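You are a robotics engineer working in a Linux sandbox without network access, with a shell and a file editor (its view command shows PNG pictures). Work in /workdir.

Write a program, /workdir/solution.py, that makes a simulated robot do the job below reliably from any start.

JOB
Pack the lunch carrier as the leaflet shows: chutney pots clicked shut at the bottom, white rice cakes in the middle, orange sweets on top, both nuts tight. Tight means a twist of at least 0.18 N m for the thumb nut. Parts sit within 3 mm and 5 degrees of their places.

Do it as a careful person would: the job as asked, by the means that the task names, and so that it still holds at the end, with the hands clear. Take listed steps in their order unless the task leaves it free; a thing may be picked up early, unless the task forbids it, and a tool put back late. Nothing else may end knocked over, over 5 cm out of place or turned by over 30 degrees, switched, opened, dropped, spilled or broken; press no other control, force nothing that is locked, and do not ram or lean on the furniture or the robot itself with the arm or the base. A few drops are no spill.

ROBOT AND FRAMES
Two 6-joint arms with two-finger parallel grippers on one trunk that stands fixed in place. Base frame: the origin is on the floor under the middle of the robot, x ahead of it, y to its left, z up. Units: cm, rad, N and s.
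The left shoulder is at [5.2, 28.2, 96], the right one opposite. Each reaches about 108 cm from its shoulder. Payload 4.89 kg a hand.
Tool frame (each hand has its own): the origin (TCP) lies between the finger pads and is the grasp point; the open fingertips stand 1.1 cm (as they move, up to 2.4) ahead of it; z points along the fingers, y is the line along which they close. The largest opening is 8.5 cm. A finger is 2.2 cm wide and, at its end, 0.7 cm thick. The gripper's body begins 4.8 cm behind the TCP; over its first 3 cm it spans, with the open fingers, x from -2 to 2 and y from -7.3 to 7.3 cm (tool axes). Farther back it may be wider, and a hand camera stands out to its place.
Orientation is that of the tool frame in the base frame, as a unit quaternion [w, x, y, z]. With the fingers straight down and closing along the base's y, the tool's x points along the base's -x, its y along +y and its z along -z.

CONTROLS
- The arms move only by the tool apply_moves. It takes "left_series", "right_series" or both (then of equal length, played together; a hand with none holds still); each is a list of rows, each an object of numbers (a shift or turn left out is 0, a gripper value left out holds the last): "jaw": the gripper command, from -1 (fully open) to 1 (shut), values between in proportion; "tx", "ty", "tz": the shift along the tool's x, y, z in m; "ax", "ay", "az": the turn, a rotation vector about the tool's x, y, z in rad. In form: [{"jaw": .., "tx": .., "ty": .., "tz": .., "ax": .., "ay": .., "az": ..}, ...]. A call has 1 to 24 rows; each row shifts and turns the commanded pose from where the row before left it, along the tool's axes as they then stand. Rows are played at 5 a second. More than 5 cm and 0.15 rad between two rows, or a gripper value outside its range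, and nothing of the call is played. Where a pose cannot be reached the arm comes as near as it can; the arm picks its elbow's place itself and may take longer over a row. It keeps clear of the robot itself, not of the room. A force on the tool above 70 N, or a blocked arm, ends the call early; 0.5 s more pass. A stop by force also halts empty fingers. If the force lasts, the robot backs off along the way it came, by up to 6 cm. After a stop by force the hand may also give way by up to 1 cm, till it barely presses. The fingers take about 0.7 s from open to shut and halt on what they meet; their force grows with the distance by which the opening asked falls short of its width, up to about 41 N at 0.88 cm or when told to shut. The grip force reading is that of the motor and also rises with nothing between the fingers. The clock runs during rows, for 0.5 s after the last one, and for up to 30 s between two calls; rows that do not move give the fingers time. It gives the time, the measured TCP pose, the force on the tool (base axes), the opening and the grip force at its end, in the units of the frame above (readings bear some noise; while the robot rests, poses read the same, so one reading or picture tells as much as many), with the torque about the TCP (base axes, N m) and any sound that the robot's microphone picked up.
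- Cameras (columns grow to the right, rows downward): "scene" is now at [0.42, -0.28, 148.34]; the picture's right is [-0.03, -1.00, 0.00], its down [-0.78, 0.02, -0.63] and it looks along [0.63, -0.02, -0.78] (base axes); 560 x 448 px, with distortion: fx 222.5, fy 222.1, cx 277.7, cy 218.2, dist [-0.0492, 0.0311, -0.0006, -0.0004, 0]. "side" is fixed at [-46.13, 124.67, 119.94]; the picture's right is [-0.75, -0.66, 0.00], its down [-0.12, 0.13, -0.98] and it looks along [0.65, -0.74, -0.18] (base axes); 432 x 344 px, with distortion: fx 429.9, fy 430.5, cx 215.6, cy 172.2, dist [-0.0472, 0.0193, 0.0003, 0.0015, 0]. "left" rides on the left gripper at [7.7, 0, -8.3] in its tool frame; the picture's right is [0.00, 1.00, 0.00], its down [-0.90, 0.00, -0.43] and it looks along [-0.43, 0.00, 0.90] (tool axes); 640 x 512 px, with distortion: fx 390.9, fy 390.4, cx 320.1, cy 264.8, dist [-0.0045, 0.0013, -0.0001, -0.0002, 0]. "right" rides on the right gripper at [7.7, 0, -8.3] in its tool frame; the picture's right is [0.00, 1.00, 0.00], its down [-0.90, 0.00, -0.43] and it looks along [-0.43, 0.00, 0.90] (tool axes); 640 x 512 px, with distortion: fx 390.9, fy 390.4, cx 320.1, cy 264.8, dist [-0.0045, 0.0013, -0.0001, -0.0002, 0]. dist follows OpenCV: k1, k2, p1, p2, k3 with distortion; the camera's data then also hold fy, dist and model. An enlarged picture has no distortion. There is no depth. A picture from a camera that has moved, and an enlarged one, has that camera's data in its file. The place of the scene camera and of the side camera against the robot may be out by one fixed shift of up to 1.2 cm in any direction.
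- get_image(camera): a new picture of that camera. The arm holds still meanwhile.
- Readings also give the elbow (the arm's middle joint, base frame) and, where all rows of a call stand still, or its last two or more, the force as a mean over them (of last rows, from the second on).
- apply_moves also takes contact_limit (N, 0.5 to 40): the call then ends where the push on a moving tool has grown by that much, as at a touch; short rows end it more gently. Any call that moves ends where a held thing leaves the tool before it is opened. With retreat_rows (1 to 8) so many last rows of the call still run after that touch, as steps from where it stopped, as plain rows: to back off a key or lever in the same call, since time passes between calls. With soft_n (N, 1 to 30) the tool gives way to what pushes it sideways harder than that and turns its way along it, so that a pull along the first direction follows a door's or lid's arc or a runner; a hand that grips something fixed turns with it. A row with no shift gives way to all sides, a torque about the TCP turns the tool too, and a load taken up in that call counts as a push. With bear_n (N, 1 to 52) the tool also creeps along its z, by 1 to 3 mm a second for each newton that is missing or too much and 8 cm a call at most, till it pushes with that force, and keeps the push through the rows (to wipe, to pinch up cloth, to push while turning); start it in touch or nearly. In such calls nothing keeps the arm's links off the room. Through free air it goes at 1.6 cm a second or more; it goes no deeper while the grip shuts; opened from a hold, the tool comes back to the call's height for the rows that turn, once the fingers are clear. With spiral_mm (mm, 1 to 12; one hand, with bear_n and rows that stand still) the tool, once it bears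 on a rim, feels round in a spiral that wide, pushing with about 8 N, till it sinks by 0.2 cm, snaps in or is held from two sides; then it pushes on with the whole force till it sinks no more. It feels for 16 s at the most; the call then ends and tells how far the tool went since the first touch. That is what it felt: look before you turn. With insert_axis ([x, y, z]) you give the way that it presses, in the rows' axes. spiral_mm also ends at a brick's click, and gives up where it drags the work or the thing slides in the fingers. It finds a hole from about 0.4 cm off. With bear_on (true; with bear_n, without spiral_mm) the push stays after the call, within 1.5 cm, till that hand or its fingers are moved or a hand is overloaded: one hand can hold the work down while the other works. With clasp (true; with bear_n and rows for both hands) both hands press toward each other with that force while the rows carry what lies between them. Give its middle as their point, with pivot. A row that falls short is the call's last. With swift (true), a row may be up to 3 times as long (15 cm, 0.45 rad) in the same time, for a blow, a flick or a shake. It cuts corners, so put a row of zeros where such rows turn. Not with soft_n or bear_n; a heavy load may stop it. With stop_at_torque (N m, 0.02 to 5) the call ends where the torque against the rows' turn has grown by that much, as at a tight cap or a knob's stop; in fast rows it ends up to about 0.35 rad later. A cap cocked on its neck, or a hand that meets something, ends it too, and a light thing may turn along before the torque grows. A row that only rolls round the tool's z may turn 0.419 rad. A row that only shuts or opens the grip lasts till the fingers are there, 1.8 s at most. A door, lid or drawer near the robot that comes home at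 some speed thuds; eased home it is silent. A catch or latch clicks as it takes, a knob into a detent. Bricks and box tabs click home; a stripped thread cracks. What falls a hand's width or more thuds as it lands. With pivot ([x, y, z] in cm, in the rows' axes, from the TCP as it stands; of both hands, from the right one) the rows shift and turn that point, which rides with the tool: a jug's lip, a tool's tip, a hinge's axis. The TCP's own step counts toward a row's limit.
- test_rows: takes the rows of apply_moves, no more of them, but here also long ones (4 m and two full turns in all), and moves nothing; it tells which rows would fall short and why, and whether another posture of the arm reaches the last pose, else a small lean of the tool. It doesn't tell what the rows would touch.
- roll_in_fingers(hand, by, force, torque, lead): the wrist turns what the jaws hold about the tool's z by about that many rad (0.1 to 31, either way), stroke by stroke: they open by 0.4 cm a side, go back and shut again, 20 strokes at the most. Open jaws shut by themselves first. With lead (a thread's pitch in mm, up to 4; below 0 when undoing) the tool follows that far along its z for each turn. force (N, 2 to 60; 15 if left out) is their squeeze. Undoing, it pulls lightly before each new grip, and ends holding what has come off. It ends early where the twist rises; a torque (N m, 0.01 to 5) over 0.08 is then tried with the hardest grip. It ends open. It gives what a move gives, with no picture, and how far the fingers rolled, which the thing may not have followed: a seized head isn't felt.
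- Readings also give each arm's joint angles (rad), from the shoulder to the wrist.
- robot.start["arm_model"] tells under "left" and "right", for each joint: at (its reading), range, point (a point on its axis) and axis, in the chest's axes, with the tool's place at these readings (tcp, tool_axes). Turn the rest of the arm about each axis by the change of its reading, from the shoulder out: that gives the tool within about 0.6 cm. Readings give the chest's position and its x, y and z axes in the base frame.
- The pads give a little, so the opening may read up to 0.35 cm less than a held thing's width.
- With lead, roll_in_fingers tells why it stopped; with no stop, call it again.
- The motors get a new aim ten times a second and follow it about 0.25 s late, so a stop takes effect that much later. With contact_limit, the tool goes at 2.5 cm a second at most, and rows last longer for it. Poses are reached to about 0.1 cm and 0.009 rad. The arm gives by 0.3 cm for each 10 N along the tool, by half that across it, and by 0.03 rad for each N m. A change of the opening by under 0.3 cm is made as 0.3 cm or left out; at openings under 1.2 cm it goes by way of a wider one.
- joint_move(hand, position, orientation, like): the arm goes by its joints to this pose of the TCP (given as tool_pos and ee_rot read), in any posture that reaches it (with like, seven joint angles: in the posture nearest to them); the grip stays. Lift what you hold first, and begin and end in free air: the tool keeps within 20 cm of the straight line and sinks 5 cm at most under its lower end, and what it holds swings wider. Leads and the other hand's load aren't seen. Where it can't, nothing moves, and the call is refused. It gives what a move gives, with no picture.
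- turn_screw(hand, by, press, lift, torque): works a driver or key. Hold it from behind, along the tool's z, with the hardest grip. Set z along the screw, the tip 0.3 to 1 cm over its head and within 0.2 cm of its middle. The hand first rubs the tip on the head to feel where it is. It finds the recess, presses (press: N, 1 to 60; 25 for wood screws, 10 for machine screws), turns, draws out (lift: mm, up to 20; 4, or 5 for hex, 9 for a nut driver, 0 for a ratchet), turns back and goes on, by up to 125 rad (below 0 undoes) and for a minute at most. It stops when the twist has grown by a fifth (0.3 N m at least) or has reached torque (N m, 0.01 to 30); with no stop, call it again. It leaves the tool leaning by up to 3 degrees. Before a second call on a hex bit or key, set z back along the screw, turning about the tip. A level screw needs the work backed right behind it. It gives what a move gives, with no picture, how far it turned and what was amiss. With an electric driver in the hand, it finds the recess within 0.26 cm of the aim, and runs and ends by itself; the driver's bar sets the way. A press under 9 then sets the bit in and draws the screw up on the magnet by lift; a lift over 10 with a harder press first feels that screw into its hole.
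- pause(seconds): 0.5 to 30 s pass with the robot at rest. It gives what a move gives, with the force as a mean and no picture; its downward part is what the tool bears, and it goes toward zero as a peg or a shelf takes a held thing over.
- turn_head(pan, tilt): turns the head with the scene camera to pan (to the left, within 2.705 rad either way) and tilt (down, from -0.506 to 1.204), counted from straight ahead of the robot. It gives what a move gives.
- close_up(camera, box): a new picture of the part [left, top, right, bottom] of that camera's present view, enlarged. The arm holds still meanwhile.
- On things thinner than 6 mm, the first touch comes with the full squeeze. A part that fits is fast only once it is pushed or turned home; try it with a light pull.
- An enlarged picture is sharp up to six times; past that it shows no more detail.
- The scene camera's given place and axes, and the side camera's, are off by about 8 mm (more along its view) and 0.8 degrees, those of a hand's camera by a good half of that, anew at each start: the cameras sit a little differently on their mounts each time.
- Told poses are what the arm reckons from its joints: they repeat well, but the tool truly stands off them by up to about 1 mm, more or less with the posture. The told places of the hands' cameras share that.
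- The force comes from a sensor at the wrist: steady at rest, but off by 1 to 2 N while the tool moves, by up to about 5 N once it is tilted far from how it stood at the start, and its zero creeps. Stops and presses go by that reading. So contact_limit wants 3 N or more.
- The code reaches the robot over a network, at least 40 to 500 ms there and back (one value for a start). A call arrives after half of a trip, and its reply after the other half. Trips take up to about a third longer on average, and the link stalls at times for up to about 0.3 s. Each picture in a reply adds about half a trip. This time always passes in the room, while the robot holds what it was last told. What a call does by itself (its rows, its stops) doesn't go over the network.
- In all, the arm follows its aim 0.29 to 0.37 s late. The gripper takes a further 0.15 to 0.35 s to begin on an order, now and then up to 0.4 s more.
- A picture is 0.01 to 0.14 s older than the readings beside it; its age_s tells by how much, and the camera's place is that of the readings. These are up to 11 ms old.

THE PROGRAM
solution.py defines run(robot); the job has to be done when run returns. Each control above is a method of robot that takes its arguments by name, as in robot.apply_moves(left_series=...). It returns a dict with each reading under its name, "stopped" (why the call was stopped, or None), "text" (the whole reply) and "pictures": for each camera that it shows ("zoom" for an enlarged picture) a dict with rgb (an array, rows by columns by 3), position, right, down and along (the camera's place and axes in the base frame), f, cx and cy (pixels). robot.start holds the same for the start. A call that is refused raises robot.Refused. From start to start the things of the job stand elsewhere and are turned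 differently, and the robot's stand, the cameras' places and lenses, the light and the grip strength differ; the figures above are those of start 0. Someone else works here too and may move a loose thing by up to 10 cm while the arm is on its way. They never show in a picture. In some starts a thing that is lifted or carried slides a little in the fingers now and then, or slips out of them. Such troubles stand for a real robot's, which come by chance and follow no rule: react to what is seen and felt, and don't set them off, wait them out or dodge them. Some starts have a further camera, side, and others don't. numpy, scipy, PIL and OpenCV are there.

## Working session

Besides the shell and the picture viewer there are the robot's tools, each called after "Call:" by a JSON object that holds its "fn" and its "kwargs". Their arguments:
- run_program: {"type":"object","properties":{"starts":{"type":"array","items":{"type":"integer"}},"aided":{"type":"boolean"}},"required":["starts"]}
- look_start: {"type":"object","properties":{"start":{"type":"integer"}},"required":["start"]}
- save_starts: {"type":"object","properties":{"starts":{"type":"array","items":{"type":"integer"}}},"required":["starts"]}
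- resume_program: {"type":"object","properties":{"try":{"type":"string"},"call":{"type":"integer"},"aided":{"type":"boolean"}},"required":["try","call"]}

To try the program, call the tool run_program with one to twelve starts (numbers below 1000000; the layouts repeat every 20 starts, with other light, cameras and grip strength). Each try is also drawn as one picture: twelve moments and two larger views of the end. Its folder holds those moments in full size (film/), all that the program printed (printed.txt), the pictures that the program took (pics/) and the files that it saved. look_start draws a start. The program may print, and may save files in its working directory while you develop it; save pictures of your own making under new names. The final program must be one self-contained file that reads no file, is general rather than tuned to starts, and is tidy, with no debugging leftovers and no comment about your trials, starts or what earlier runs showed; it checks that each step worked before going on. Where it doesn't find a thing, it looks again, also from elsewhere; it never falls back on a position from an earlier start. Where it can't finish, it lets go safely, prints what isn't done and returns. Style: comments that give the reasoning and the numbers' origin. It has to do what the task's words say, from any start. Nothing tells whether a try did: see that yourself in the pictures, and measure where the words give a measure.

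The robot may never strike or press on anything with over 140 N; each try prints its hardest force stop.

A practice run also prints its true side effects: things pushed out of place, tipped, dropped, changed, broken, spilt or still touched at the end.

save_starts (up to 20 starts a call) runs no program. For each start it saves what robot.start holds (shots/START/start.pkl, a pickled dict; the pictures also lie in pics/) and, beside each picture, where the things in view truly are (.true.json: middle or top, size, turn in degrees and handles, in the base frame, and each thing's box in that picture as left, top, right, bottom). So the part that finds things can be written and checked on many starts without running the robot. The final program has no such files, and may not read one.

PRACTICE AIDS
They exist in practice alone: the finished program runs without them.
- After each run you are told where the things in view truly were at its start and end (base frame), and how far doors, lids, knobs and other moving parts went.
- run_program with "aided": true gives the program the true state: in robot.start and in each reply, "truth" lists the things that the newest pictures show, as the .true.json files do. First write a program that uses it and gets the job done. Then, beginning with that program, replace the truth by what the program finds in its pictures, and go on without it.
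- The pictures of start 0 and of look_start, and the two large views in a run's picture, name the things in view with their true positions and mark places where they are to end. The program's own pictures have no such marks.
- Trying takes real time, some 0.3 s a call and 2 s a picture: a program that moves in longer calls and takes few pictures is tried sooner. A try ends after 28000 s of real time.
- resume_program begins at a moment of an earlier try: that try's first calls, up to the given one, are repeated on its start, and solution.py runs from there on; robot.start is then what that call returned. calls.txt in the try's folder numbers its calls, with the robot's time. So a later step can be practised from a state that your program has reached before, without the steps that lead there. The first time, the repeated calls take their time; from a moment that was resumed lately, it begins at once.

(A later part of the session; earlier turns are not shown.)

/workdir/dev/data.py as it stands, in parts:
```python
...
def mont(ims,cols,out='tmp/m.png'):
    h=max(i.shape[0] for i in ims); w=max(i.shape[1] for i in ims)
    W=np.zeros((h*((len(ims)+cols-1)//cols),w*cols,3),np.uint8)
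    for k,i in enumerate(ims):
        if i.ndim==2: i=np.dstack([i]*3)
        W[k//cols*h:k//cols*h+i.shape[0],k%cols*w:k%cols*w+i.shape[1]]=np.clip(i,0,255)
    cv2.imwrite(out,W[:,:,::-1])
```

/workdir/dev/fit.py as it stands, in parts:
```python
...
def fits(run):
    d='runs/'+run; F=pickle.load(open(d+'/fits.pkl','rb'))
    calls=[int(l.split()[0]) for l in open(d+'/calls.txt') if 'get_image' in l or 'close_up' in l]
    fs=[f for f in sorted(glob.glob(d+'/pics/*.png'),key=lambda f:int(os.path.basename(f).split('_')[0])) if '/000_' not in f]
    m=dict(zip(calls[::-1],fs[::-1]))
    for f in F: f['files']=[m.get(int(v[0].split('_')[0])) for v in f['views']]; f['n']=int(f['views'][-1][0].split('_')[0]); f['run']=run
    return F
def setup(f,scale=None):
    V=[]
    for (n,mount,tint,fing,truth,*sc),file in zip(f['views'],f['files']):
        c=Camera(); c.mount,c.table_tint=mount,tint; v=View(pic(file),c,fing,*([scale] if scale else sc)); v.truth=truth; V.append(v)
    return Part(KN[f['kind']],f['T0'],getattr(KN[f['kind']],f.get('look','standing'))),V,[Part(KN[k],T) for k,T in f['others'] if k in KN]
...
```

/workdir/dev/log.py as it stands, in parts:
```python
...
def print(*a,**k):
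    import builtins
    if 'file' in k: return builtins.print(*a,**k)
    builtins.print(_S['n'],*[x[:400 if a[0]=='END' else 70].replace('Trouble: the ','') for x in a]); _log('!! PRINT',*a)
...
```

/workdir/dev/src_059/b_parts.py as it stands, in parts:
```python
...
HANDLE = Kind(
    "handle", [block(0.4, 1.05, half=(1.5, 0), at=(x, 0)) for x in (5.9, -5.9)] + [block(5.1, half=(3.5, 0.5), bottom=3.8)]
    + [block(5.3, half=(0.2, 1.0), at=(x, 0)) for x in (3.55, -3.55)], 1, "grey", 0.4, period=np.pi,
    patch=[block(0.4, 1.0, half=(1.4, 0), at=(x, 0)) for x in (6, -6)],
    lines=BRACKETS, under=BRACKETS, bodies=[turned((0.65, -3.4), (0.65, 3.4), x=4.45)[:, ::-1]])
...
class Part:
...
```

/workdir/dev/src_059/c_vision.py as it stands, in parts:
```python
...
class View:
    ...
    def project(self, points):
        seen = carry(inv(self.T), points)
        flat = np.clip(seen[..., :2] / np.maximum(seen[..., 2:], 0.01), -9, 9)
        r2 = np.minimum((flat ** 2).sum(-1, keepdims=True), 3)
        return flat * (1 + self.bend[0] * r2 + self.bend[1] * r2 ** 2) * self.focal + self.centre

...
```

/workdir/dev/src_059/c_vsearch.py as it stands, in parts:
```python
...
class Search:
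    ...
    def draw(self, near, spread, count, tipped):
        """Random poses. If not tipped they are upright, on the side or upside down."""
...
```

Call:
{"fn": "run_program", "kwargs": {"starts": [92,93,94,95,96,97,98,99,100,101,102,103]}}

```text
start 92: the program ran to its end; ended at 1387 s after 785 calls; force stops 0; side effects: none; picture: runs/060_start92/film.png
truly, at the start (base frame, cm): carrier frame middle [63.5, -3.3, 81.5], turned -55.0 degrees; lunch tin middle [52.9, -16.5, 76.2], turned -50.0 degrees; lunch tin middle [39.0, -3.0, 76.2], turned -46.0 degrees; lunch tin middle [51.8, 12.8, 76.2], turned 135.0 degrees; carrier lid middle [89.1, -19.8, 75.2], turned -45.0 degrees; carrier handle middle [72.6, 1.7, 76.6], turned -44.0 degrees; chutney pot middle [65.1, -26.7, 75.7], turned -81.0 degrees; rice cake middle [72.1, -33.6, 75.6], turned 135.0 degrees; sweet ball middle [77.6, -39.2, 76.0], turned 135.0 degrees; chutney pot middle [73.6, -20.0, 75.7], turned -73.0 degrees; rice cake middle [77.7, -28.0, 75.6], turned 135.0 degrees; sweet ball middle [86.4, -33.1, 76.0], turned -95.0 degrees; pot lid middle [76.0, -13.1, 74.6], turned 135.0 degrees; thumb nut middle [68.0, 27.4, 74.9], turned -173.0 degrees; pot lid middle [82.2, -8.7, 74.6], turned 124.0 degrees; thumb nut middle [57.6, 25.8, 74.9], turned 127.0 degrees
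truly, at the end (base frame, cm): carrier frame middle [63.5, -3.3, 81.5], turned -55.0 degrees; lunch tin middle [63.5, -3.2, 76.8], turned -55.0 degrees; lunch tin middle [63.5, -3.3, 80.9], turned -55.0 degrees; lunch tin middle [63.4, -3.3, 85.0], turned 125.0 degrees; carrier lid middle [63.5, -3.3, 88.0], turned -56.0 degrees; carrier handle middle [63.6, -3.2, 90.2], turned -55.0 degrees; chutney pot middle [66.0, -1.5, 76.3], turned -6.0 degrees; rice cake middle [61.1, -5.0, 80.3], turned 160.0 degrees; sweet ball middle [65.9, -1.6, 84.8], turned 179.0 degrees; chutney pot middle [61.0, -4.8, 76.3], turned 2.0 degrees; rice cake middle [66.0, -1.5, 80.3], turned 160.0 degrees; thumb nut middle [59.3, 2.8, 88.9], turned 99.0 degrees; thumb nut middle [67.7, -9.4, 88.9], turned 41.0 degrees; light switch rocker middle [62.5, 48.4, 119.3], turned to 7.0 degrees (shut -7.0, open 7.0)
truly, parts that move: light switch rocker turns from -7 (shut) to 7 (open) degrees: 7 at the start, 7 to 7 on the way, 7 at the end
785 The carrier is packed.

start 93: the program ran to its end; ended at 1583 s after 827 calls; force stops 0; side effects: none; picture: runs/060_start93/film.png
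truly, at the start (base frame, cm): carrier frame middle [67.9, 13.2, 81.5], turned -51.0 degrees; lunch tin middle [54.5, 4.8, 76.2], turned -52.0 degrees; lunch tin middle [40.0, 17.0, 76.2], turned 31.0 degrees; lunch tin middle [54.4, 27.6, 76.2], turned -45.0 degrees; carrier lid middle [93.1, -3.4, 75.2], turned -48.0 degrees; carrier handle middle [76.5, 20.7, 76.6], turned -45.0 degrees; chutney pot middle [68.3, -10.6, 75.7], turned 17.0 degrees; rice cake middle [73.1, -15.1, 75.6], turned 133.0 degrees; sweet ball middle [80.4, -22.1, 76.0], turned -170.0 degrees; chutney pot middle [73.5, -3.9, 75.7], turned 133.0 degrees; rice cake middle [78.9, -9.6, 75.6], turned 133.0 degrees; sweet ball middle [84.3, -15.4, 76.0], turned 133.0 degrees; pot lid middle [78.7, 4.7, 74.6], turned 130.0 degrees; thumb nut middle [69.4, 45.5, 74.9], turned -172.0 degrees; pot lid middle [85.2, 8.1, 74.6], turned 117.0 degrees; thumb nut middle [59.8, 36.5, 74.9], turned 23.0 degrees
truly, at the end (base frame, cm): carrier frame middle [67.9, 13.2, 81.5], turned -51.0 degrees; lunch tin middle [68.0, 13.3, 76.8], turned -51.0 degrees; lunch tin middle [68.0, 13.3, 80.9], turned -51.0 degrees; lunch tin middle [67.9, 13.3, 85.0], turned -51.0 degrees; carrier lid middle [67.9, 13.4, 88.0], turned -51.0 degrees; carrier handle middle [68.0, 13.3, 90.2], turned -52.0 degrees; chutney pot middle [65.6, 11.5, 76.3], turned 46.0 degrees; rice cake middle [70.3, 15.2, 80.3], turned 167.0 degrees; sweet ball middle [65.7, 11.4, 84.8], turned -80.0 degrees; chutney pot middle [70.3, 15.3, 76.3], turned -177.0 degrees; rice cake middle [65.6, 11.4, 80.3], turned 171.0 degrees; sweet ball middle [70.2, 15.2, 84.8], turned -178.0 degrees; pot lid middle [65.6, 11.5, 77.4], turned 150.0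 degrees; thumb nut middle [63.3, 19.0, 88.9], turned 97.0 degrees; pot lid middle [70.3, 15.3, 77.5], turned 166.0 degrees; thumb nut middle [72.6, 7.5, 88.9], turned -69.0 degrees
259 rice cake is not where it was.
827 The carrier is packed.

start 94: the program ran to its end; ended at 1391 s after 823 calls; force stops 0; side effects: none; picture: runs/060_start94/film.png
truly, at the start (base frame, cm): carrier frame middle [64.1, 9.2, 81.5], turned -40.0 degrees; lunch tin middle [53.2, -2.1, 76.2], turned -43.0 degrees; lunch tin middle [37.4, 13.1, 76.2], turned -41.0 degrees; lunch tin middle [52.3, 27.0, 76.2], turned -54.0 degrees; carrier lid middle [88.6, -6.0, 75.2], turned -33.0 degrees; carrier handle middle [72.4, 18.9, 76.6], turned -43.0 degrees; chutney pot middle [61.6, -15.1, 75.7], turned -53.0 degrees; rice cake middle [68.8, -20.1, 75.6], turned 132.0 degrees; sweet ball middle [65.6, -27.0, 75.7], turned -76.0 degrees; chutney pot middle [69.9, -6.4, 75.7], turned 61.0 degrees; rice cake middle [74.7, -14.7, 75.6], turned 132.0 degrees; sweet ball middle [78.2, -22.2, 76.0], turned -33.0 degrees; pot lid middle [75.6, 0.7, 74.6], turned -132.0 degrees; thumb nut middle [60.7, 44.9, 74.9], turned 27.0 degrees; pot lid middle [81.3, 6.1, 74.6], turned -142.0 degrees; thumb nut middle [65.0, 41.2, 74.9], turned 114.0 degrees
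truly, at the end (base frame, cm): carrier frame middle [64.2, 9.3, 81.5], turned -40.0 degrees; lunch tin middle [64.2, 9.4, 76.8], turned -41.0 degrees; lunch tin middle [64.1, 9.4, 80.9], turned -40.0 degrees; lunch tin middle [64.2, 9.4, 85.0], turned -41.0 degrees; carrier lid middle [64.2, 9.5, 88.0], turned -40.0 degrees; carrier handle middle [64.2, 9.5, 90.2], turned -40.0 degrees; chutney pot middle [62.3, 7.2, 76.3], turned -13.0 degrees; rice cake middle [66.2, 11.8, 80.3], turned 153.0 degrees; sweet ball middle [62.3, 7.3, 84.8], turned -66.0 degrees; chutney pot middle [66.2, 11.6, 76.3], turned 160.0 degrees; rice cake middle [62.2, 7.2, 80.3], turned 113.0 degrees; sweet ball middle [66.2, 11.8, 84.8], turned 26.0 degrees; pot lid middle [62.3, 7.2, 77.4], turned -92.0 degrees; thumb nut middle [69.8, 4.6, 88.9], turned -24.0 degrees; pot lid middle [66.2, 11.6, 77.4], turned -133.0 degrees; thumb nut middle [58.5, 14.1, 88.9], turned -74.0 degrees
823 The carrier is packed.

start 95: the program ran to its end; ended at 1691 s after 855 calls; force stops 0; side effects: none; picture: runs/060_start95/film.png
truly, at the start (base frame, cm): carrier frame middle [68.9, 1.5, 81.5], turned -44.0 degrees; lunch tin middle [57.1, -11.5, 76.2], turned -55.0 degrees; lunch tin middle [43.4, 3.2, 76.2], turned -50.0 degrees; lunch tin middle [54.4, 13.4, 76.2], turned -45.0 degrees; carrier lid middle [94.5, -17.9, 75.2], turned -46.0 degrees; carrier handle middle [76.2, 6.9, 76.6], turned -45.0 degrees; chutney pot middle [68.2, -24.7, 75.7], turned -145.0 degrees; rice cake middle [72.7, -31.8, 75.6], turned 135.0 degrees; sweet ball middle [77.2, -39.7, 76.0], turned 24.0 degrees; chutney pot middle [72.8, -20.6, 75.7], turned 135.0 degrees; rice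 cake middle [78.4, -26.2, 75.6], turned 135.0 degrees; sweet ball middle [85.4, -33.1, 76.0], turned -129.0 degrees; pot lid middle [81.1, -9.4, 74.6], turned 137.0 degrees; thumb nut middle [60.9, 32.3, 74.9], turned 127.0 degrees; pot lid middle [88.0, -6.0, 74.6], turned 134.0 degrees; thumb nut middle [59.2, 24.5, 74.9], turned 85.0 degrees
truly, at the end (base frame, cm): carrier frame middle [68.9, 1.6, 81.5], turned -44.0 degrees; lunch tin middle [68.9, 1.6, 80.9], turned -45.0 degrees; lunch tin middle [68.9, 1.7, 76.8], turned -44.0 degrees; lunch tin middle [69.0, 1.6, 85.0], turned -45.0 degrees; carrier lid middle [69.0, 1.7, 88.0], turned -45.0 degrees; carrier handle middle [68.9, 1.7, 90.2], turned -44.0 degrees; chutney pot middle [66.9, -0.4, 76.3], turned -69.0 degrees; rice cake middle [66.9, -0.5, 80.3], turned 180.0 degrees; sweet ball middle [66.9, -0.4, 84.8], turned 110.0 degrees; chutney pot middle [71.0, 3.8, 76.3], turned -180.0 degrees; rice cake middle [71.2, 3.8, 80.3], turned 171.0 degrees; sweet ball middle [71.1, 3.9, 84.8], turned -33.0 degrees; pot lid middle [71.0, 3.8, 77.4], turned 124.0 degrees; thumb nut middle [74.2, -3.6, 88.9], turned 61.0 degrees; pot lid middle [66.9, -0.4, 77.4], turned 120.0 degrees; thumb nut middle [63.7, 6.8, 88.9], turned -24.0 degrees
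161 fingers missed the pot lid.
855 The carrier is packed.

start 96: the program ran to its end; ended at 1388 s after 789 calls; force stops 0; side effects: none; picture: runs/060_start96/film.png
truly, at the start (base frame, cm): carrier frame middle [67.4, -0.1, 81.5], turned -50.0 degrees; lunch tin middle [58.2, -13.3, 76.2], turned -45.0 degrees; lunch tin middle [43.1, 0.9, 76.2], turned 127.0 degrees; lunch tin middle [53.3, 14.0, 76.2], turned -48.0 degrees; carrier lid middle [94.3, -17.2, 75.2], turned -44.0 degrees; carrier handle middle [73.5, 7.6, 76.6], turned -48.0 degrees; chutney pot middle [67.8, -28.1, 75.7], turned -98.0 degrees; rice cake middle [74.6, -30.7, 75.6], turned 139.0 degrees; sweet ball middle [78.9, -37.4, 76.0], turned -38.0 degrees; chutney pot middle [74.9, -16.9, 75.7], turned -8.0 degrees; rice cake middle [79.9, -24.7, 75.6], turned 139.0 degrees; sweet ball middle [88.1, -28.0, 76.0], turned 71.0 degrees; pot lid middle [79.7, -8.7, 74.6], turned 141.0 degrees; thumb nut middle [58.6, 26.1, 74.9], turned -136.0 degrees; pot lid middle [86.3, -3.6, 74.6], turned 151.0 degrees; thumb nut middle [68.9, 28.0, 74.9], turned 171.0 degrees
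truly, at the end (base frame, cm): carrier frame middle [67.5, -0.1, 81.5], turned -50.0 degrees; lunch tin middle [67.6, 0.0, 76.8], turned -50.0 degrees; lunch tin middle [67.5, 0.0, 80.9], turned 130.0 degrees; lunch tin middle [67.6, 0.0, 85.0], turned -50.0 degrees; carrier lid middle [67.6, 0.0, 88.0], turned -50.0 degrees; carrier handle middle [67.5, 0.0, 90.2], turned -50.0 degrees; sweet ball middle [65.3, -1.9, 84.8], turned -59.0 degrees; chutney pot middle [69.9, 2.0, 76.3], turned 72.0 degrees; rice cake middle [69.8, 1.9, 80.3], turned 159.0 degrees; sweet ball middle [69.9, 1.8, 84.8], turned 151.0 degrees; thumb nut middle [72.3, -5.8, 88.9], turned 143.0 degrees; pot lid middle [65.4, -1.9, 77.4], turned 160.0 degrees; thumb nut middle [62.8, 5.6, 88.9], turned -46.0 degrees; light switch rocker middle [66.1, 51.9, 119.3], turned to 7.0 degrees (shut -7.0, open 7.0)
truly, parts that move: light switch rocker turns from -7 (shut) to 7 (open) degrees: 7 at the start, 7 to 7 on the way, 7 at the end
789 The carrier is packed.

start 97: the program ran to its end; ended at 1718 s after 838 calls; force stops 0; side effects: none; picture: runs/060_start97/film.png
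truly, at the start (base frame, cm): carrier frame middle [77.1, -3.3, 81.5], turned -49.0 degrees; lunch tin middle [67.1, -15.8, 76.2], turned -54.0 degrees; lunch tin middle [53.0, -0.2, 76.2], turned -47.0 degrees; lunch tin middle [62.3, 11.7, 76.2], turned 139.0 degrees; carrier lid middle [102.6, -20.1, 75.2], turned -34.0 degrees; carrier handle middle [86.7, 4.3, 76.6], turned -40.0 degrees; chutney pot middle [78.7, -27.8, 75.7], turned -110.0 degrees; rice cake middle [83.1, -34.3, 75.6], turned 134.0 degrees; sweet ball middle [88.6, -39.9, 76.0], turned 134.0 degrees; chutney pot middle [83.2, -23.1, 75.7], turned 134.0 degrees; rice cake middle [88.8, -28.7, 75.6], turned 134.0 degrees; sweet ball middle [95.1, -36.6, 76.0], turned 115.0 degrees; pot lid middle [88.1, -11.9, 74.6], turned 142.0 degrees; thumb nut middle [71.0, 25.7, 74.9], turned 175.0 degrees; pot lid middle [95.5, -6.2, 74.6], turned 138.0 degrees; thumb nut middle [83.1, 26.1, 74.9], turned 79.0 degrees
truly, at the end (base frame, cm): carrier frame middle [77.2, -3.2, 81.5], turned -49.0 degrees; lunch tin middle [77.2, -3.1, 76.8], turned -49.0 degrees; lunch tin middle [77.2, -3.2, 80.9], turned -50.0 degrees; lunch tin middle [77.2, -3.2, 85.0], turned 130.0 degrees; carrier lid middle [77.1, -3.2, 88.0], turned -49.0 degrees; carrier handle middle [77.2, -3.2, 90.2], turned -49.0 degrees; chutney pot middle [79.5, -1.2, 76.3], turned 11.0 degrees; rice cake middle [75.0, -5.0, 80.3], turned 175.0 degrees; sweet ball middle [79.5, -1.3, 84.8], turned -175.0 degrees; chutney pot middle [75.0, -5.0, 76.3], turned -175.0 degrees; rice cake middle [79.5, -1.2, 80.3], turned 168.0 degrees; sweet ball middle [74.8, -5.1, 84.8], turned -155.0 degrees; thumb nut middle [82.0, -8.8, 88.9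], turned 112.0 degrees; pot lid middle [75.0, -5.0, 77.4], turned 139.0 degrees; thumb nut middle [72.3, 2.4, 88.9], turned 14.0 degrees; light switch rocker middle [76.7, 48.4, 119.3], turned to 7.0 degrees (shut -7.0, open 7.0)
truly, parts that move: light switch rocker turns from -7 (shut) to 7 (open) degrees: 7 at the start, 7 to 7 on the way, 7 at the end
351 sweet is not where it was.
838 The carrier is packed.

start 98: the program ran to its end; ended at 1672 s after 963 calls; force stops 0; side effects: none; picture: runs/060_start98/film.png
truly, at the start (base frame, cm): carrier frame middle [72.3, -3.8, 81.5], turned -37.0 degrees; lunch tin middle [59.8, -15.4, 76.2], turned -50.0 degrees; lunch tin middle [41.9, -0.5, 76.2], turned -15.0 degrees; lunch tin middle [57.9, 9.1, 76.2], turned -45.0 degrees; carrier lid middle [95.6, -19.4, 75.2], turned -46.0 degrees; carrier handle middle [79.8, 3.4, 76.6], turned -45.0 degrees; chutney pot middle [71.0, -27.5, 75.7], turned 132.0 degrees; rice cake middle [76.4, -33.3, 75.6], turned 132.0 degrees; sweet ball middle [80.4, -40.4, 76.0], turned -32.0 degrees; chutney pot middle [76.9, -22.1, 75.7], turned 132.0 degrees; rice cake middle [82.3, -27.9, 75.6], turned 132.0 degrees; sweet ball middle [88.7, -35.7, 76.0], turned 119.0 degrees; pot lid middle [83.6, -13.4, 74.6], turned 131.0 degrees; thumb nut middle [70.1, 24.0, 74.9], turned -51.0 degrees; pot lid middle [88.8, -8.4, 74.6], turned 131.0 degrees; thumb nut middle [68.5, 16.8, 74.9], turned 159.0 degrees
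truly, at the end (base frame, cm): carrier frame middle [72.3, -3.8, 81.5], turned -38.0 degrees; lunch tin middle [72.4, -3.8, 76.8], turned -38.0 degrees; lunch tin middle [72.3, -3.8, 85.0], turned -38.0 degrees; lunch tin middle [72.3, -3.7, 80.9], turned -37.0 degrees; carrier lid middle [72.4, -3.8, 88.0], turned -38.0 degrees; carrier handle middle [72.4, -3.8, 90.2], turned -37.0 degrees; chutney pot middle [70.6, -6.0, 76.3], turned -166.0 degrees; rice cake middle [70.5, -6.2, 80.3], turned -176.0 degrees; sweet ball middle [74.2, -1.4, 84.8], turned -1.0 degrees; chutney pot middle [74.2, -1.4, 76.3], turned -165.0 degrees; rice cake middle [74.1, -1.2, 80.3], turned 175.0 degrees; sweet ball middle [70.5, -6.0, 84.8], turned -139.0 degrees; thumb nut middle [66.5, 0.7, 88.9], turned -128.0 degrees; thumb nut middle [78.2, -8.3, 88.9], turned 69.0 degrees; light switch rocker middle [69.6, 48.4, 119.3], turned to 7.0 degrees (shut -7.0, open 7.0)
truly, parts that move: light switch rocker turns from -7 (shut) to 7 (open) degrees: 7 at the start, 7 to 7 on the way, 7 at the end
46 tin is not where it was.
551 handle has slipped out.
963 The carrier is packed.

start 99: the program ran to its end; ended at 1491 s after 864 calls; force stops 0; side effects: none; picture: runs/060_start99/film.png
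truly, at the start (base frame, cm): carrier frame middle [63.1, -4.1, 81.5], turned -46.0 degrees; lunch tin middle [53.2, -15.5, 76.2], turned -50.0 degrees; lunch tin middle [39.6, -0.7, 76.2], turned -40.0 degrees; lunch tin middle [50.7, 11.6, 76.2], turned -47.0 degrees; carrier lid middle [88.4, -19.0, 75.2], turned -49.0 degrees; carrier handle middle [70.2, 4.1, 76.6], turned -56.0 degrees; chutney pot middle [58.6, -32.2, 75.3], turned -6.0 degrees; rice cake middle [69.4, -32.6, 75.6], turned 132.0 degrees; sweet ball middle [75.4, -40.0, 76.0], turned -114.0 degrees; chutney pot middle [70.0, -21.4, 75.7], turned 132.0 degrees; rice cake middle [75.3, -27.3, 75.6], turned 132.0 degrees; sweet ball middle [82.2, -32.9, 76.0], turned 147.0 degrees; pot lid middle [76.0, -13.1, 74.6], turned 135.0 degrees; thumb nut middle [63.4, 24.2, 74.9], turned 152.0 degrees; pot lid middle [79.2, -6.6, 74.6], turned 157.0 degrees; thumb nut middle [65.3, 17.1, 74.9], turned 164.0 degrees
truly, at the end (base frame, cm): carrier frame middle [63.2, -4.1, 81.5], turned -47.0 degrees; lunch tin middle [63.1, -4.0, 76.8], turned -47.0 degrees; lunch tin middle [63.2, -4.0, 80.9], turned -47.0 degrees; lunch tin middle [63.1, -4.0, 85.0], turned -48.0 degrees; carrier lid middle [63.2, -4.0, 88.0], turned -47.0 degrees; carrier handle middle [63.2, -4.1, 90.2], turned -47.0 degrees; rice cake middle [65.4, -1.9, 80.3], turned 174.0 degrees; sweet ball middle [65.4, -1.9, 84.8], turned -21.0 degrees; chutney pot middle [61.1, -5.9, 76.3], turned -175.0 degrees; rice cake middle [61.0, -6.0, 80.3], turned 143.0 degrees; sweet ball middle [60.9, -6.0, 84.8], turned -170.0 degrees; pot lid middle [65.5, -1.9, 77.4], turned 147.0 degrees; thumb nut middle [68.2, -9.5, 88.9], turned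 96.0 degrees; thumb nut middle [58.1, 1.3, 88.9], turned 131.0 degrees; light switch rocker middle [62.5, 48.4, 119.3], turned to 7.0 degrees (shut -7.0, open 7.0)
truly, parts that move: light switch rocker turns from -7 (shut) to 7 (open) degrees: 7 at the start, 7 to 7 on the way, 7 at the end
269 fingers missed the rice cake.
864 The carrier is packed.

start 100: the program ran to its end; ended at 1342 s after 812 calls; force stops 0; side effects: none; picture: runs/060_start100/film.png
truly, at the start (base frame, cm): carrier frame middle [72.5, -3.2, 81.5], turned -44.0 degrees; lunch tin middle [58.4, -14.7, 76.2], turned 44.0 degrees; lunch tin middle [45.0, -0.1, 76.2], turned -42.0 degrees; lunch tin middle [58.4, 11.1, 76.2], turned -41.0 degrees; carrier lid middle [96.8, -18.9, 75.2], turned -46.0 degrees; carrier handle middle [78.7, 4.2, 76.6], turned -43.0 degrees; chutney pot middle [75.0, -27.2, 75.7], turned -43.0 degrees; rice cake middle [77.8, -32.8, 75.6], turned 138.0 degrees; sweet ball middle [79.2, -43.6, 75.6], turned 32.0 degrees; chutney pot middle [77.4, -21.5, 75.7], turned 138.0 degrees; rice cake middle [83.2, -26.8, 75.6], turned 138.0 degrees; sweet ball middle [90.2, -32.8, 76.0], turned -122.0 degrees; pot lid middle [83.3, -13.0, 74.6], turned 128.0 degrees; thumb nut middle [66.0, 26.7, 74.9], turned -93.0 degrees; pot lid middle [88.9, -7.6, 74.6], turned 161.0 degrees; thumb nut middle [65.8, 18.8, 74.9], turned 71.0 degrees
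truly, at the end (base frame, cm): carrier frame middle [72.6, -3.2, 81.5], turned -45.0 degrees; lunch tin middle [72.6, -3.1, 76.8], turned -45.0 degrees; lunch tin middle [72.6, -3.1, 80.9], turned -44.0 degrees; lunch tin middle [72.6, -3.0, 85.0], turned -45.0 degrees; carrier lid middle [72.7, -3.1, 88.0], turned -45.0 degrees; carrier handle middle [72.6, -3.1, 90.2], turned -45.0 degrees; chutney pot middle [70.7, -5.1, 76.3], turned 52.0 degrees; sweet ball middle [70.5, -5.1, 84.8], turned 27.0 degrees; chutney pot middle [74.7, -0.9, 76.3], turned -97.0 degrees; rice cake middle [74.8, -1.0, 80.3], turned 173.0 degrees; sweet ball middle [74.7, -1.0, 84.8], turned -36.0 degrees; pot lid middle [74.7, -0.9, 77.4], turned 163.0 degrees; thumb nut middle [67.4, 2.1, 88.9], turned 179.0 degrees; thumb nut middle [77.8, -8.4, 88.9], turned -42.0 degrees; light switch rocker middle [69.6, 48.4, 119.3], turned to 7.0 degrees (shut -7.0, open 7.0)
truly, parts that move: light switch rocker turns from -7 (shut) to 7 (open) degrees: 7 at the start, 7 to 7 on the way, 7 at the end
812 The carrier is packed.

start 101: the program ran to its end; ended at 1979 s after 889 calls; force stops 0; side effects: none; picture: runs/060_start101/film.png
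truly, at the start (base frame, cm): carrier frame middle [71.9, -3.5, 81.5], turned -41.0 degrees; lunch tin middle [60.6, -15.0, 76.2], turned -41.0 degrees; lunch tin middle [44.8, 0.5, 76.2], turned -52.0 degrees; lunch tin middle [58.7, 11.0, 76.2], turned -52.0 degrees; carrier lid middle [95.3, -20.3, 75.2], turned -39.0 degrees; carrier handle middle [79.2, 3.6, 76.6], turned -52.0 degrees; chutney pot middle [71.4, -25.2, 75.7], turned 106.0 degrees; rice cake middle [75.9, -33.6, 75.6], turned 130.0 degrees; sweet ball middle [84.0, -37.0, 76.0], turned -160.0 degrees; chutney pot middle [79.0, -21.3, 75.7], turned -166.0 degrees; rice cake middle [82.0, -28.5, 75.6], turned 130.0 degrees; sweet ball middle [93.6, -37.7, 75.6], turned 79.0 degrees; pot lid middle [82.1, -13.1, 74.6], turned 151.0 degrees; thumb nut middle [67.7, 20.3, 74.9], turned -21.0 degrees; pot lid middle [89.3, -7.4, 74.6], turned 137.0 degrees; thumb nut middle [70.3, 14.1, 74.9], turned 79.0 degrees
truly, at the end (base frame, cm): carrier frame middle [71.9, -3.5, 81.5], turned -41.0 degrees; lunch tin middle [71.9, -3.5, 76.8], turned -41.0 degrees; lunch tin middle [71.8, -3.5, 80.9], turned -41.0 degrees; lunch tin middle [71.9, -3.6, 85.0], turned -41.0 degrees; carrier lid middle [71.9, -3.5, 88.0], turned -41.0 degrees; carrier handle middle [49.1, -0.2, 76.6], turned -40.0 degrees; chutney pot middle [70.0, -5.7, 76.3], turned 155.0 degrees; rice cake middle [73.8, -1.2, 80.3], turned 169.0 degrees; sweet ball middle [73.8, -1.3, 84.8], turned -101.0 degrees; chutney pot middle [73.9, -1.2, 76.3], turned -157.0 degrees; rice cake middle [69.8, -5.7, 80.3], turned 128.0 degrees; thumb nut middle [67.7, 20.3, 74.9], turned -21.0 degrees; pot lid middle [70.0, -5.7, 77.4], turned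 146.0 degrees; thumb nut middle [70.3, 14.1, 74.9], turned 79.0 degrees; light switch rocker middle [69.6, 48.4, 119.3], turned to 7.0 degrees (shut -7.0, open 7.0)
truly, parts that move: light switch rocker turns from -7 (shut) to 7 (open) degrees: 7 at the start, 7 to 7 on the way, 7 at the end
63 tin has slipped out.
89 chutney pot is not where it was.
547 handle has slipped out.
579 Trouble: no handle in sight.
609 Trouble: no handle in sight.
679 handle has slipped out.
722 handle has slipped out.
753 Trouble: no handle in sight.
784 Trouble: no handle in sight.
827 handle has slipped out.
889 Not done: placing a handle (step 13), placing a thumb nut (step 14), p

start 102: the program ran to its end; ended at 1891 s after 976 calls; force stops 0; side effects: none; picture: runs/060_start102/film.png
truly, at the start (base frame, cm): carrier frame middle [69.1, 6.7, 81.5], turned -43.0 degrees; lunch tin middle [55.4, -3.5, 76.2], turned 46.0 degrees; lunch tin middle [40.2, 9.8, 76.2], turned -14.0 degrees; lunch tin middle [57.5, 22.5, 76.2], turned -49.0 degrees; carrier lid middle [92.4, -8.2, 75.2], turned -47.0 degrees; carrier handle middle [76.4, 14.1, 76.6], turned -44.0 degrees; chutney pot middle [66.5, -17.6, 75.7], turned 21.0 degrees; rice cake middle [73.9, -22.8, 75.6], turned -38.0 degrees; sweet ball middle [82.9, -24.8, 76.0], turned -148.0 degrees; chutney pot middle [73.3, -12.9, 75.7], turned 140.0 degrees; rice cake middle [79.4, -18.0, 75.6], turned 140.0 degrees; sweet ball middle [62.5, -23.5, 75.6], turned -16.0 degrees; pot lid middle [79.4, -2.5, 74.6], turned 136.0 degrees; thumb nut middle [73.7, 40.3, 74.9], turned 163.0 degrees; pot lid middle [84.1, 3.4, 74.6], turned 137.0 degrees; thumb nut middle [72.3, 31.3, 74.9], turned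 163.0 degrees
truly, at the end (base frame, cm): carrier frame middle [69.2, 6.7, 81.5], turned -45.0 degrees; lunch tin middle [69.2, 6.7, 76.8], turned -44.0 degrees; lunch tin middle [69.2, 6.8, 80.9], turned -45.0 degrees; lunch tin middle [69.2, 6.9, 85.0], turned -45.0 degrees; carrier lid middle [69.2, 6.9, 88.0], turned -45.0 degrees; carrier handle middle [69.3, 6.8, 90.2], turned -44.0 degrees; chutney pot middle [67.2, 4.6, 76.3], turned 15.0 degrees; rice cake middle [71.2, 8.9, 80.3], turned -14.0 degrees; sweet ball middle [71.2, 8.9, 84.8], turned -103.0 degrees; chutney pot middle [71.4, 8.9, 76.3], turned -171.0 degrees; rice cake middle [67.0, 4.6, 80.3], turned 104.0 degrees; sweet ball middle [66.9, 4.7, 84.8], turned -20.0 degrees; pot lid middle [67.2, 4.6, 77.4], turned -4.0 degrees; thumb nut middle [64.0, 11.9, 88.9], turned 63.0 degrees; pot lid middle [71.4, 8.9, 77.4], turned 103.0 degrees; thumb nut middle [74.5, 1.5, 88.9], turned -17.0 degrees
183 fingers missed the pot lid.
226 pot lid has slipped out.
976 The carrier is packed.

start 103: the program ran to its end; ended at 1424 s after 783 calls; force stops 0; side effects: none; picture: runs/060_start103/film.png
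truly, at the start (base frame, cm): carrier frame middle [66.8, -4.6, 81.5], turned -46.0 degrees; lunch tin middle [53.9, -14.4, 76.2], turned -56.0 degrees; lunch tin middle [38.8, -0.3, 76.2], turned -49.0 degrees; lunch tin middle [49.4, 10.9, 76.2], turned -47.0 degrees; carrier lid middle [90.4, -20.1, 75.2], turned -53.0 degrees; carrier handle middle [71.6, 7.0, 76.6], turned -46.0 degrees; chutney pot middle [64.3, -29.0, 75.7], turned 138.0 degrees; rice cake middle [70.2, -34.3, 75.6], turned 138.0 degrees; sweet ball middle [75.2, -38.6, 76.0], turned -55.0 degrees; chutney pot middle [68.8, -21.2, 75.7], turned 89.0 degrees; rice cake middle [75.5, -28.4, 75.6], turned 138.0 degrees; sweet ball middle [83.8, -33.0, 76.0], turned 82.0 degrees; pot lid middle [77.6, -13.3, 74.6], turned 129.0 degrees; thumb nut middle [65.9, 25.3, 74.9], turned 146.0 degrees; pot lid middle [83.4, -6.6, 74.6], turned 138.0 degrees; thumb nut middle [54.8, 21.7, 74.9], turned 12.0 degrees
truly, at the end (base frame, cm): carrier frame middle [66.8, -4.6, 81.5], turned -46.0 degrees; lunch tin middle [66.8, -4.5, 76.8], turned -46.0 degrees; lunch tin middle [66.8, -4.6, 80.9], turned -46.0 degrees; lunch tin middle [66.8, -4.6, 85.0], turned -46.0 degrees; carrier lid middle [66.8, -4.6, 88.0], turned -46.0 degrees; carrier handle middle [66.8, -4.5, 90.2], turned -47.0 degrees; chutney pot middle [69.0, -2.3, 76.3], turned -169.0 degrees; rice cake middle [64.6, -6.6, 80.3], turned 172.0 degrees; sweet ball middle [69.0, -2.5, 84.8], turned -2.0 degrees; chutney pot middle [64.6, -6.6, 76.3], turned 82.0 degrees; rice cake middle [68.9, -2.5, 80.3], turned 172.0 degrees; sweet ball middle [64.6, -6.7, 84.8], turned 115.0 degrees; pot lid middle [64.6, -6.6, 77.4], turned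 162.0 degrees; thumb nut middle [61.7, 0.8, 88.9], turned -53.0 degrees; pot lid middle [69.0, -2.3, 77.4], turned 142.0 degrees; thumb nut middle [71.9, -10.0, 88.9], turned -57.0 degrees
783 The carrier is packed.
```

```bash
cd /workdir && awk '$1>=535' runs/060_start101/log.txt | grep -v "get_i\|TAKE_STOCK\|follow_carrier\|find_rods\|placed 0\|PRINT\|w 8.5" | sed 's/frame\[.*leaflet\[[^]]*\] tray\[[^]]*\]//; s/  */ /g' | cut -c1-175 | head -110
```

```text
 535 945.2 apply l [41.06, 40.87, 110.01] F [-0.4, -0.2, 0.4] Mz -0.02 w 2.96 g 0.0 
 539 955.7 fit reach handle q 0.90 moved [0.06 0.04 0. ] [0. 0. 0.8] 
 543 961.8 apply l {'contact_limit': 5} [55.19, -18.22, 79.76] F [0.8, -0.1, 0.6] Mz -0.01 w 2.96 g 0.1 
 544 963.3 apply l [55.19, -18.22, 79.77] F [0.6, 0.4, 0.7] Mz -0.01 w 1.36 g 31.8 
 545 963.3 fit check_hold handle q 0.94 moved [-0.02 -0.09 0. ] [ 0. 0. -0.7] 
 545 963.3 fit check_hold handle q 0.94 moved [-0.02 -0.06 -0.06] [ 0.4 0.4 -0.5] 
 547 967.3 apply l [65.37, -9.31, 95.04] F [0.6, -0.5, 0.4] Mz -0.03 w 0.0 g 25.4 thud the held thing left the tool; the commanded pose i
 547 967.3 !! TROUBLE in put the handle has slipped out
 547 967.3 EMPTY_HAND
 548 968.7 apply l [65.38, -9.29, 95.05] F [0.2, 0.1, 0.4] Mz -0.03 w 2.6 g 0.1 
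 549 970.4 SURVEY
 568 1003.3 found 17 thumb nut[70.3 14.1 74. ] thumb nut[67.7 20.2 74. ]
 570 1017.2 fit confirm handle q 0.09 moved [ 0.33 -0.35 0. ] [ 0. 0. -2.2] 
 570 1017.2 search handle[84.6 5.5 75.1]t51 near [65.29 -9.28 91.93] views 8 score 0.12 q 0.65 23s
 570 1017.2 EXAMINE handle
 579 1061.6 search handle[79.7 10.9 75.7]t64 near [85.97 7.03 76.79] views 4 score 0.07 q 0.44 9s
 579 1061.6 examined False 
 579 1061.6 PUT 13
 579 1061.6 !! TROUBLE in put no handle in sight
 579 1061.6 EMPTY_HAND
 581 1074.1 SURVEY
 598 1101.1 found 17 thumb nut[70.3 14.2 74. ] thumb nut[67.7 20.3 74. ]
 600 1115.3 fit confirm handle q 0.17 moved [ 0.28 -0.21 0. ] [ 0. 0. -0.6] 
 600 1115.3 search handle[81.5 13.2 79.1]t149 near [65.29 -9.28 91.93] views 8 score 0.03 q 0.33 24s
 600 1115.3 EXAMINE handle
 609 1157.5 search handle[80.7 12.3 79.8]t160 near [80.5 12.3 76.77] views 4 score 0.03 q 0.33 9s
 609 1157.5 examined False 
 609 1157.5 PUT 13
 609 1157.5 !! TROUBLE in put no handle in sight
 609 1157.5 EMPTY_HAND
 611 1170.0 SURVEY
 628 1196.8 found 17 thumb nut[67.7 20.3 74. ] thumb nut[70.3 14.2 74. ]
 630 1211.3 fit confirm handle q 0.13 moved [-0.13 -0.76 0. ] [0. 0. 5.6] 
 630 1211.3 search handle[60.6 -9.6 75.1]t93 near [65.29 -9.28 91.93] views 8 score 0.17 q 0.72 25s
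 630 1211.3 EXAMINE handle
 639 1254.0 search handle[60.6 -9.6 75.1]t92 near [62.45 -7.69 74.96] views 4 score 0.26 q 0.74 8s
 639 1254.0 examined True handle[60.6 -9.6 75.1]t92
 639 1254.0 RESCUE handle
 639 1254.0 rescue plan handle[60.6 -9.6 75.1]t92 cost 17.58 left width 1.3 hand 51 -> 65 goal [49.13 -0.13 77.21] t31 1.1s
 640 1265.8 apply l [41.21, 41.0, 110.23] F [-0.2, 0.7, 0.4] Mz -0.03 w 2.6 g 0.1 
 644 1276.4 fit reach handle q 0.78 moved [0.04 0.08 0.03] [-0. 0. -0.] 
 647 1281.8 apply l {'contact_limit': 5} [62.74, -5.7, 76.73] F [-2.6, -0.6, 2.0] Mz 0.24 w 2.6 g 0.2 
 648 1283.3 apply l [62.74, -5.7, 76.73] F [-2.4, -0.2, 2.1] Mz 0.21 w 1.39 g 31.5 
 653 1295.0 apply l {'contact_limit': 4} [49.81, -0.34, 82.24] F [-2.3, -1.4, -0.2] Mz 0.02 w 1.39 g 31.9 
 654 1296.8 apply l {'contact_limit': 3} [49.8, -0.33, 82.05] F [-2.5, -1.9, 0.9] Mz 0.05 w 1.39 g 32.0 the force on the tool changed by as much as was as
 655 1298.1 apply l [49.8, -0.33, 82.04] F [-2.5, -1.6, 0.2] Mz 0.04 w 2.6 g 0.0 
 656 1299.8 EXAMINE handle
 658 1306.1 apply l [58.86, 5.75, 98.04] F [1.0, 0.9, 0.2] Mz -0.04 w 8.48 g 0.1 
 665 1316.7 search handle[43.8 4.6 75. ]t90 near [50.19 0.75 79.47] views 4 score 0.27 q 0.72 7s
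 665 1316.7 examined True handle[43.8 4.6 75. ]t90
 667 1327.4 RESCUE handle
 667 1327.4 rescue plan handle[43.8 4.6 75. ]t90 cost 2.71 right width 7.8 hand 50 -> 40 goal [49.13 -0.13 73.61] t0 0.8s
 668 1329.4 apply r [41.1, -47.25, 110.0] F [0.0, 0.4, 0.4] Mz -0.01 w 8.48 g 0.0 
 672 1340.0 fit reach handle q 0.78 moved [ 0.05 0.04 -0.02] [-0. -0. -0.] 
 676 1346.5 apply r {'contact_limit': 5} [46.57, 6.36, 76.44] F [1.7, 1.9, -0.3] Mz 0.05 w 8.48 g 0.1 
 677 1348.7 apply r [46.59, 6.37, 76.46] F [1.5, 1.8, -0.2] Mz 0.06 w 7.4 g 31.4 
 679 1352.9 apply r [47.33, 1.76, 84.98] F [0.2, 0.0, -0.3] Mz -0.02 w 3.25 g 1.5 the held thing left the tool; the commanded pose i
 679 1352.9 !! TROUBLE in rescue the handle has slipped out
 679 1352.9 EMPTY_HAND
 681 1356.7 SURVEY
 699 1387.9 found 17 thumb nut[67.7 20.3 74. ] thumb nut[70.3 14.2 74. ]
 701 1402.2 fit confirm handle q 0.15 moved [ 0.18 -0.04 0. ] [0. 0. 1.1] 
 701 1402.2 search handle[47.1 2.6 75. ]t91 near [48.06 2.18 83.59] views 8 score 0.14 q 0.75 22s
 701 1402.2 EXAMINE handle
 711 1447.8 search handle[47.1 2.6 75.1]t91 near [49.1 4.32 74.95] views 4 score 0.30 q 0.76 8s
 711 1447.8 examined True handle[47.1 2.6 75.1]t91
 711 1447.8 RESCUE handle
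 711 1447.8 rescue plan handle[47.1 2.6 75.1]t91 cost 2.74 right width 7.8 hand 51 -> 40 goal [49.13 -0.13 73.61] t0 0.9s
 716 1468.4 fit reach handle q 0.82 moved [-0.05 -0.07 -0.05] [-0. -0. -0.] 
 720 1475.7 apply r [49.7, 4.8, 76.54] F [1.8, 1.5, -0.8] Mz -0.05 w 7.4 g 32.0 
 722 1479.0 apply r [49.46, 3.79, 83.2] F [1.2, 0.7, -0.9] Mz -0.03 w 0.0 g 16.6 the held thing left the tool; the commanded pose i
 722 1479.0 !! TROUBLE in rescue the handle has slipped out
 722 1479.0 EMPTY_HAND
 723 1480.9 apply r [49.47, 3.79, 83.21] F [0.6, 0.9, -1.2] Mz 0.0 w 8.48 g 0.1 
 724 1482.6 SURVEY
 742 1513.8 found 17 thumb nut[67.7 20.3 74. ] thumb nut[70.3 14.2 74. ]
 744 1527.7 fit confirm handle q 0.15 moved [-0.19 -0.31 0. ] [0. 0. 2.4] 
 744 1527.7 search handle[79.3 10.9 74.8]t49 near [49.22 3.54 81.52] views 8 score 0.14 q 0.72 23s
 744 1527.7 EXAMINE handle
 753 1571.5 search handle[80. 11.4 75.2]t46 near [80.65 12.35 76.5 ] views 4 score 0.08 q 0.50 10s
 753 1571.5 examined False 
 753 1571.5 PUT 13
 753 1571.5 !! TROUBLE in put no handle in sight
 753 1571.5 EMPTY_HAND
 754 1583.0 apply l [78.1, 2.73, 94.98] F [-0.7, 0.8, 0.2] Mz -0.01 w 8.48 g 0.0 
 755 1584.8 SURVEY
 773 1617.0 found 17 thumb nut[70.3 14.1 74. ] thumb nut[67.7 20.2 74. ]
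 775 1630.7 fit confirm handle q 0.17 moved [-0.2 -0.29 0. ] [0. 0. 2.1] 
 775 1630.7 search handle[84.4 5.6 75. ]t54 near [49.22 3.54 81.52] views 8 score 0.13 q 0.69 21s
 775 1630.7 EXAMINE handle
 784 1672.9 search handle[81. 10.2 74.4]t35 near [85.89 7.19 76.54] views 4 score 0.08 q 0.50 9s
 784 1672.9 examined False 
 784 1672.9 PUT 13
 784 1672.9 !! TROUBLE in put no handle in sight
 784 1672.9 EMPTY_HAND
 785 1683.6 apply l [78.88, 0.27, 94.92] F [-1.1, 0.7, 0.0] Mz -0.03 w 8.48 g 0.0 
 786 1685.3 SURVEY
 803 1712.3 found 17 thumb nut[70.3 14.2 74. ] thumb nut[67.7 20.3 74. ]
 805 1726.7 fit confirm handle q 0.16 moved [-0.22 0.1 0. ] [ 0. 0. -0.4] 
 805 1726.7 search handle[46.8 1.7 75. ]t91 near [49.22 3.54 81.52] views 8 score 0.14 q 0.74 24s
 805 1726.7 EXAMINE handle
 815 1773.4 search handle[46.8 1.7 75.1]t91 near [48.77 3.47 74.95] views 4 score 0.26 q 0.75 8s
 815 1773.4 examined True handle[46.8 1.7 75.1]t91
 815 1773.4 RESCUE handle
 815 1773.4 rescue plan handle[46.8 1.7 75.1]t91 cost 2.75 right width 7.8 hand 52 -> 40 goal [49.13 -0.13 73.61] t0 0.8s
 816 1783.4 apply r [41.12, -47.29, 110.07] F [0.0, 0.5, 0.4] Mz 0.02 w 8.48 g 0.1 
 820 1793.8 fit reach handle q 0.80 moved [-0.05 -0.06 -0.07] [-0. 0. -0.] 
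 824 1800.3 apply r {'contact_limit': 5} [49.26, 3.91, 76.52] F [1.6, 0.9, -0.5] Mz -0.03 w 8.48 g 0.1 
 825 1802.3 apply r [49.27, 3.92, 76.53] F [1.9, 0.9, -0.4] Mz -0.04 w 7.4 g 31.9 
 827 1808.5 apply r [47.78, -1.0, 82.43] F [-1.6, -1.9, 1.1] Mz 0.13 w 5.64 g 2.3 the held thing left the tool; the commanded pose i
```

```bash
cd /workdir && awk '$1>=828' runs/060_start101/log.txt | grep "search\|rescue plan\|apply.*g 3\|TROUBLE" | sed 's/  */ /g' | cut -c1-150; echo; for r in runs/0[3-6]*; do [ -f $r/log.txt ] && grep -A14 "rescue plan handle" $r/log.txt | grep "rescue plan\|TROUBLE in res\|search" | sed "s|^|${r#runs/}|; s/  */ /g; s/near.*views//; s/goal \[[^]]*\]//" | cut -c1-140; done | grep -v start101 | tail -40
```

```text
 849 1857.3 search handle[51.4 0.9 75.3]t93 near [49.16 -0.27 81.79] views 8 score 0.17 q 0.76 21s
 859 1901.3 search handle[51.5 0.9 75.1]t90 near [53.58 2.36 75.1 ] views 4 score 0.28 q 0.74 8s
 859 1901.3 rescue plan handle[51.5 0.9 75.1]t90 cost 2.86 right width 7.8 hand 41 -> 50 goal [49.13 -0.13 73.61] t0 0.9s
 869 1930.8 apply r [54.1, 2.56, 76.5] F [1.3, 1.4, 0.0] Mz 0.06 w 7.4 g 31.7 
 875 1943.4 apply r {'contact_limit': 4} [48.18, -1.24, 77.21] F [-2.0, -2.0, 1.3] Mz 0.0 w 7.4 g 32.0 
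 876 1944.8 apply r {'contact_limit': 3} [48.18, -1.25, 77.2] F [-2.0, -2.2, 2.3] Mz 0.0 w 7.4 g 31.3 the force on the tool changed by as much as was 
 886 1963.1 search handle[49.2 -0.2 74. ] near [49.13 -0.13 76.26] views 4 score 0.57 q 0.95 8s

037_start15 441 925.9 rescue plan handle[76.2 6.9 74. ] cost 1.02 left width 7.45 hand 20 -> 20  t0 1.3s
037_start15 451 951.0 !! TROUBLE in rescue the fingers missed the handle
037_start15 473 1008.9 rescue plan handle[76.1 6.9 74. ] cost 1.02 left width 7.45 hand 20 -> 20  t0 1.2s
037_start15 483 1033.5 !! TROUBLE in rescue the fingers missed the handle
037_start15 504 1089.8 rescue plan handle[76.2 6.9 74. ] cost 1.02 left width 7.45 hand 20 -> 20  t0 2.0s
037_start15 514 1116.9 !! TROUBLE in rescue the fingers missed the handle
037_start15 535 1175.5 rescue plan handle[76.2 6.9 74. ] cost 1.02 left width 7.45 hand 20 -> 20  t0 1.6s
037_start15 545 1200.8 !! TROUBLE in rescue the fingers missed the handle
037_start15 567 1262.3 rescue plan handle[76.2 6.8 74. ] cost 1.04 left width 7.45 hand 20 -> 20  t0 1.3s
037_start15 577 1287.4 !! TROUBLE in rescue the fingers missed the handle
037_start15 598 1343.0 rescue plan handle[76.3 6.8 74. ] cost 1.02 left width 7.45 hand 20 -> 20  t0 1.1s
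037_start15 608 1368.6 !! TROUBLE in rescue the fingers missed the handle
037_start15 629 1423.1 rescue plan handle[76.3 6.8 74. ] cost 1.05 left width 7.45 hand 20 -> 20  t0 1.4s
037_start15 639 1448.2 !! TROUBLE in rescue the fingers missed the handle
037_start15 661 1508.5 rescue plan handle[76.3 6.8 74. ] cost 1.05 left width 7.45 hand 20 -> 20  t0 1.4s
037_start15 671 1533.6 !! TROUBLE in rescue the fingers missed the handle
037_start15 692 1592.0 rescue plan handle[76.3 6.8 74. ] cost 1.03 left width 7.45 hand 20 -> 20  t0 1.2s
037_start15 702 1617.6 !! TROUBLE in rescue the fingers missed the handle
037_start15 723 1674.4 rescue plan handle[76.4 6.8 74. ] cost 1.06 left width 7.45 hand 20 -> 20  t0 1.1s
037_start15 733 1699.1 !! TROUBLE in rescue the fingers missed the handle
050_start45 455 853.4 rescue plan handle[76.3 7. 74. ] cost 2.98 left width 1.3 hand 22 -> 22  t0 0.8s
058_start84 236 519.4 rescue plan handle[74.4 10.8 75.1]t92 cost 2.09 left width 7.8 hand 32 -> 60  t0 0.8s
058_start84 264 593.6 search handle[ 51.1 -11.2 74. ]  4 score 0.62 q 0.94 8s
```

```bash
cd /workdir && cat > tmp/t7.py <<'E'
import sys; sys.path.insert(0,'dev')
from fit import *
import re
for d in sorted(glob.glob('runs/04*')+glob.glob('runs/05[078]_*')+glob.glob('runs/06*')):
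    if not os.path.exists(d+'/log.txt'): continue
    s=''
    for l in open(d+'/log.txt'):
        if ' PUT ' in l or 'SET_ASIDE' in l: s+='.'
        m=re.search(r'rescue plan ([a-z ]+)\[',l)
        if m: s+='('+m[1].split()[-1][:4]+')'
        if 'PRINT' in l and 'slipped' in l: s+='X'
    if 'X' in s and '058_start80' not in d: print(d[5:],s)
ims=[]
for f in fits('060_start101'):
    if f['by']=='search' and f['n']==711:
        p,V,O=setup(f); q=Part(HANDLE,f['T'],HANDLE.fallen)
        for v in V:
            im=draw(v,[q],2,O); c=(v.project(q.middle)*2).astype(int); ims.append(im[c[1]-230:c[1]+230,c[0]-260:c[0]+260])
mont(ims,2)
E
OMP_NUM_THREADS=1 python3 tmp/t7.py
```

```text
040_start22 .X..........X.......X(nut)(nut)(nut).
040_start23 ..X...............
040_start26 ......X..........
040_start27 ...........X.......
040_start32 .........X.........
050_start47 .X................
050_start55 ..X..X.................
058_start82 ................(nut)..(nut)..(nut).(nut).X..
058_start84 ......X(hand)..........
058_start88 .X.................
060_start101 .X.................X..(hand)(hand)X(hand)X..(hand)X(hand)
060_start102 ......X(lid)..............
060_start98 ..................X...
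```

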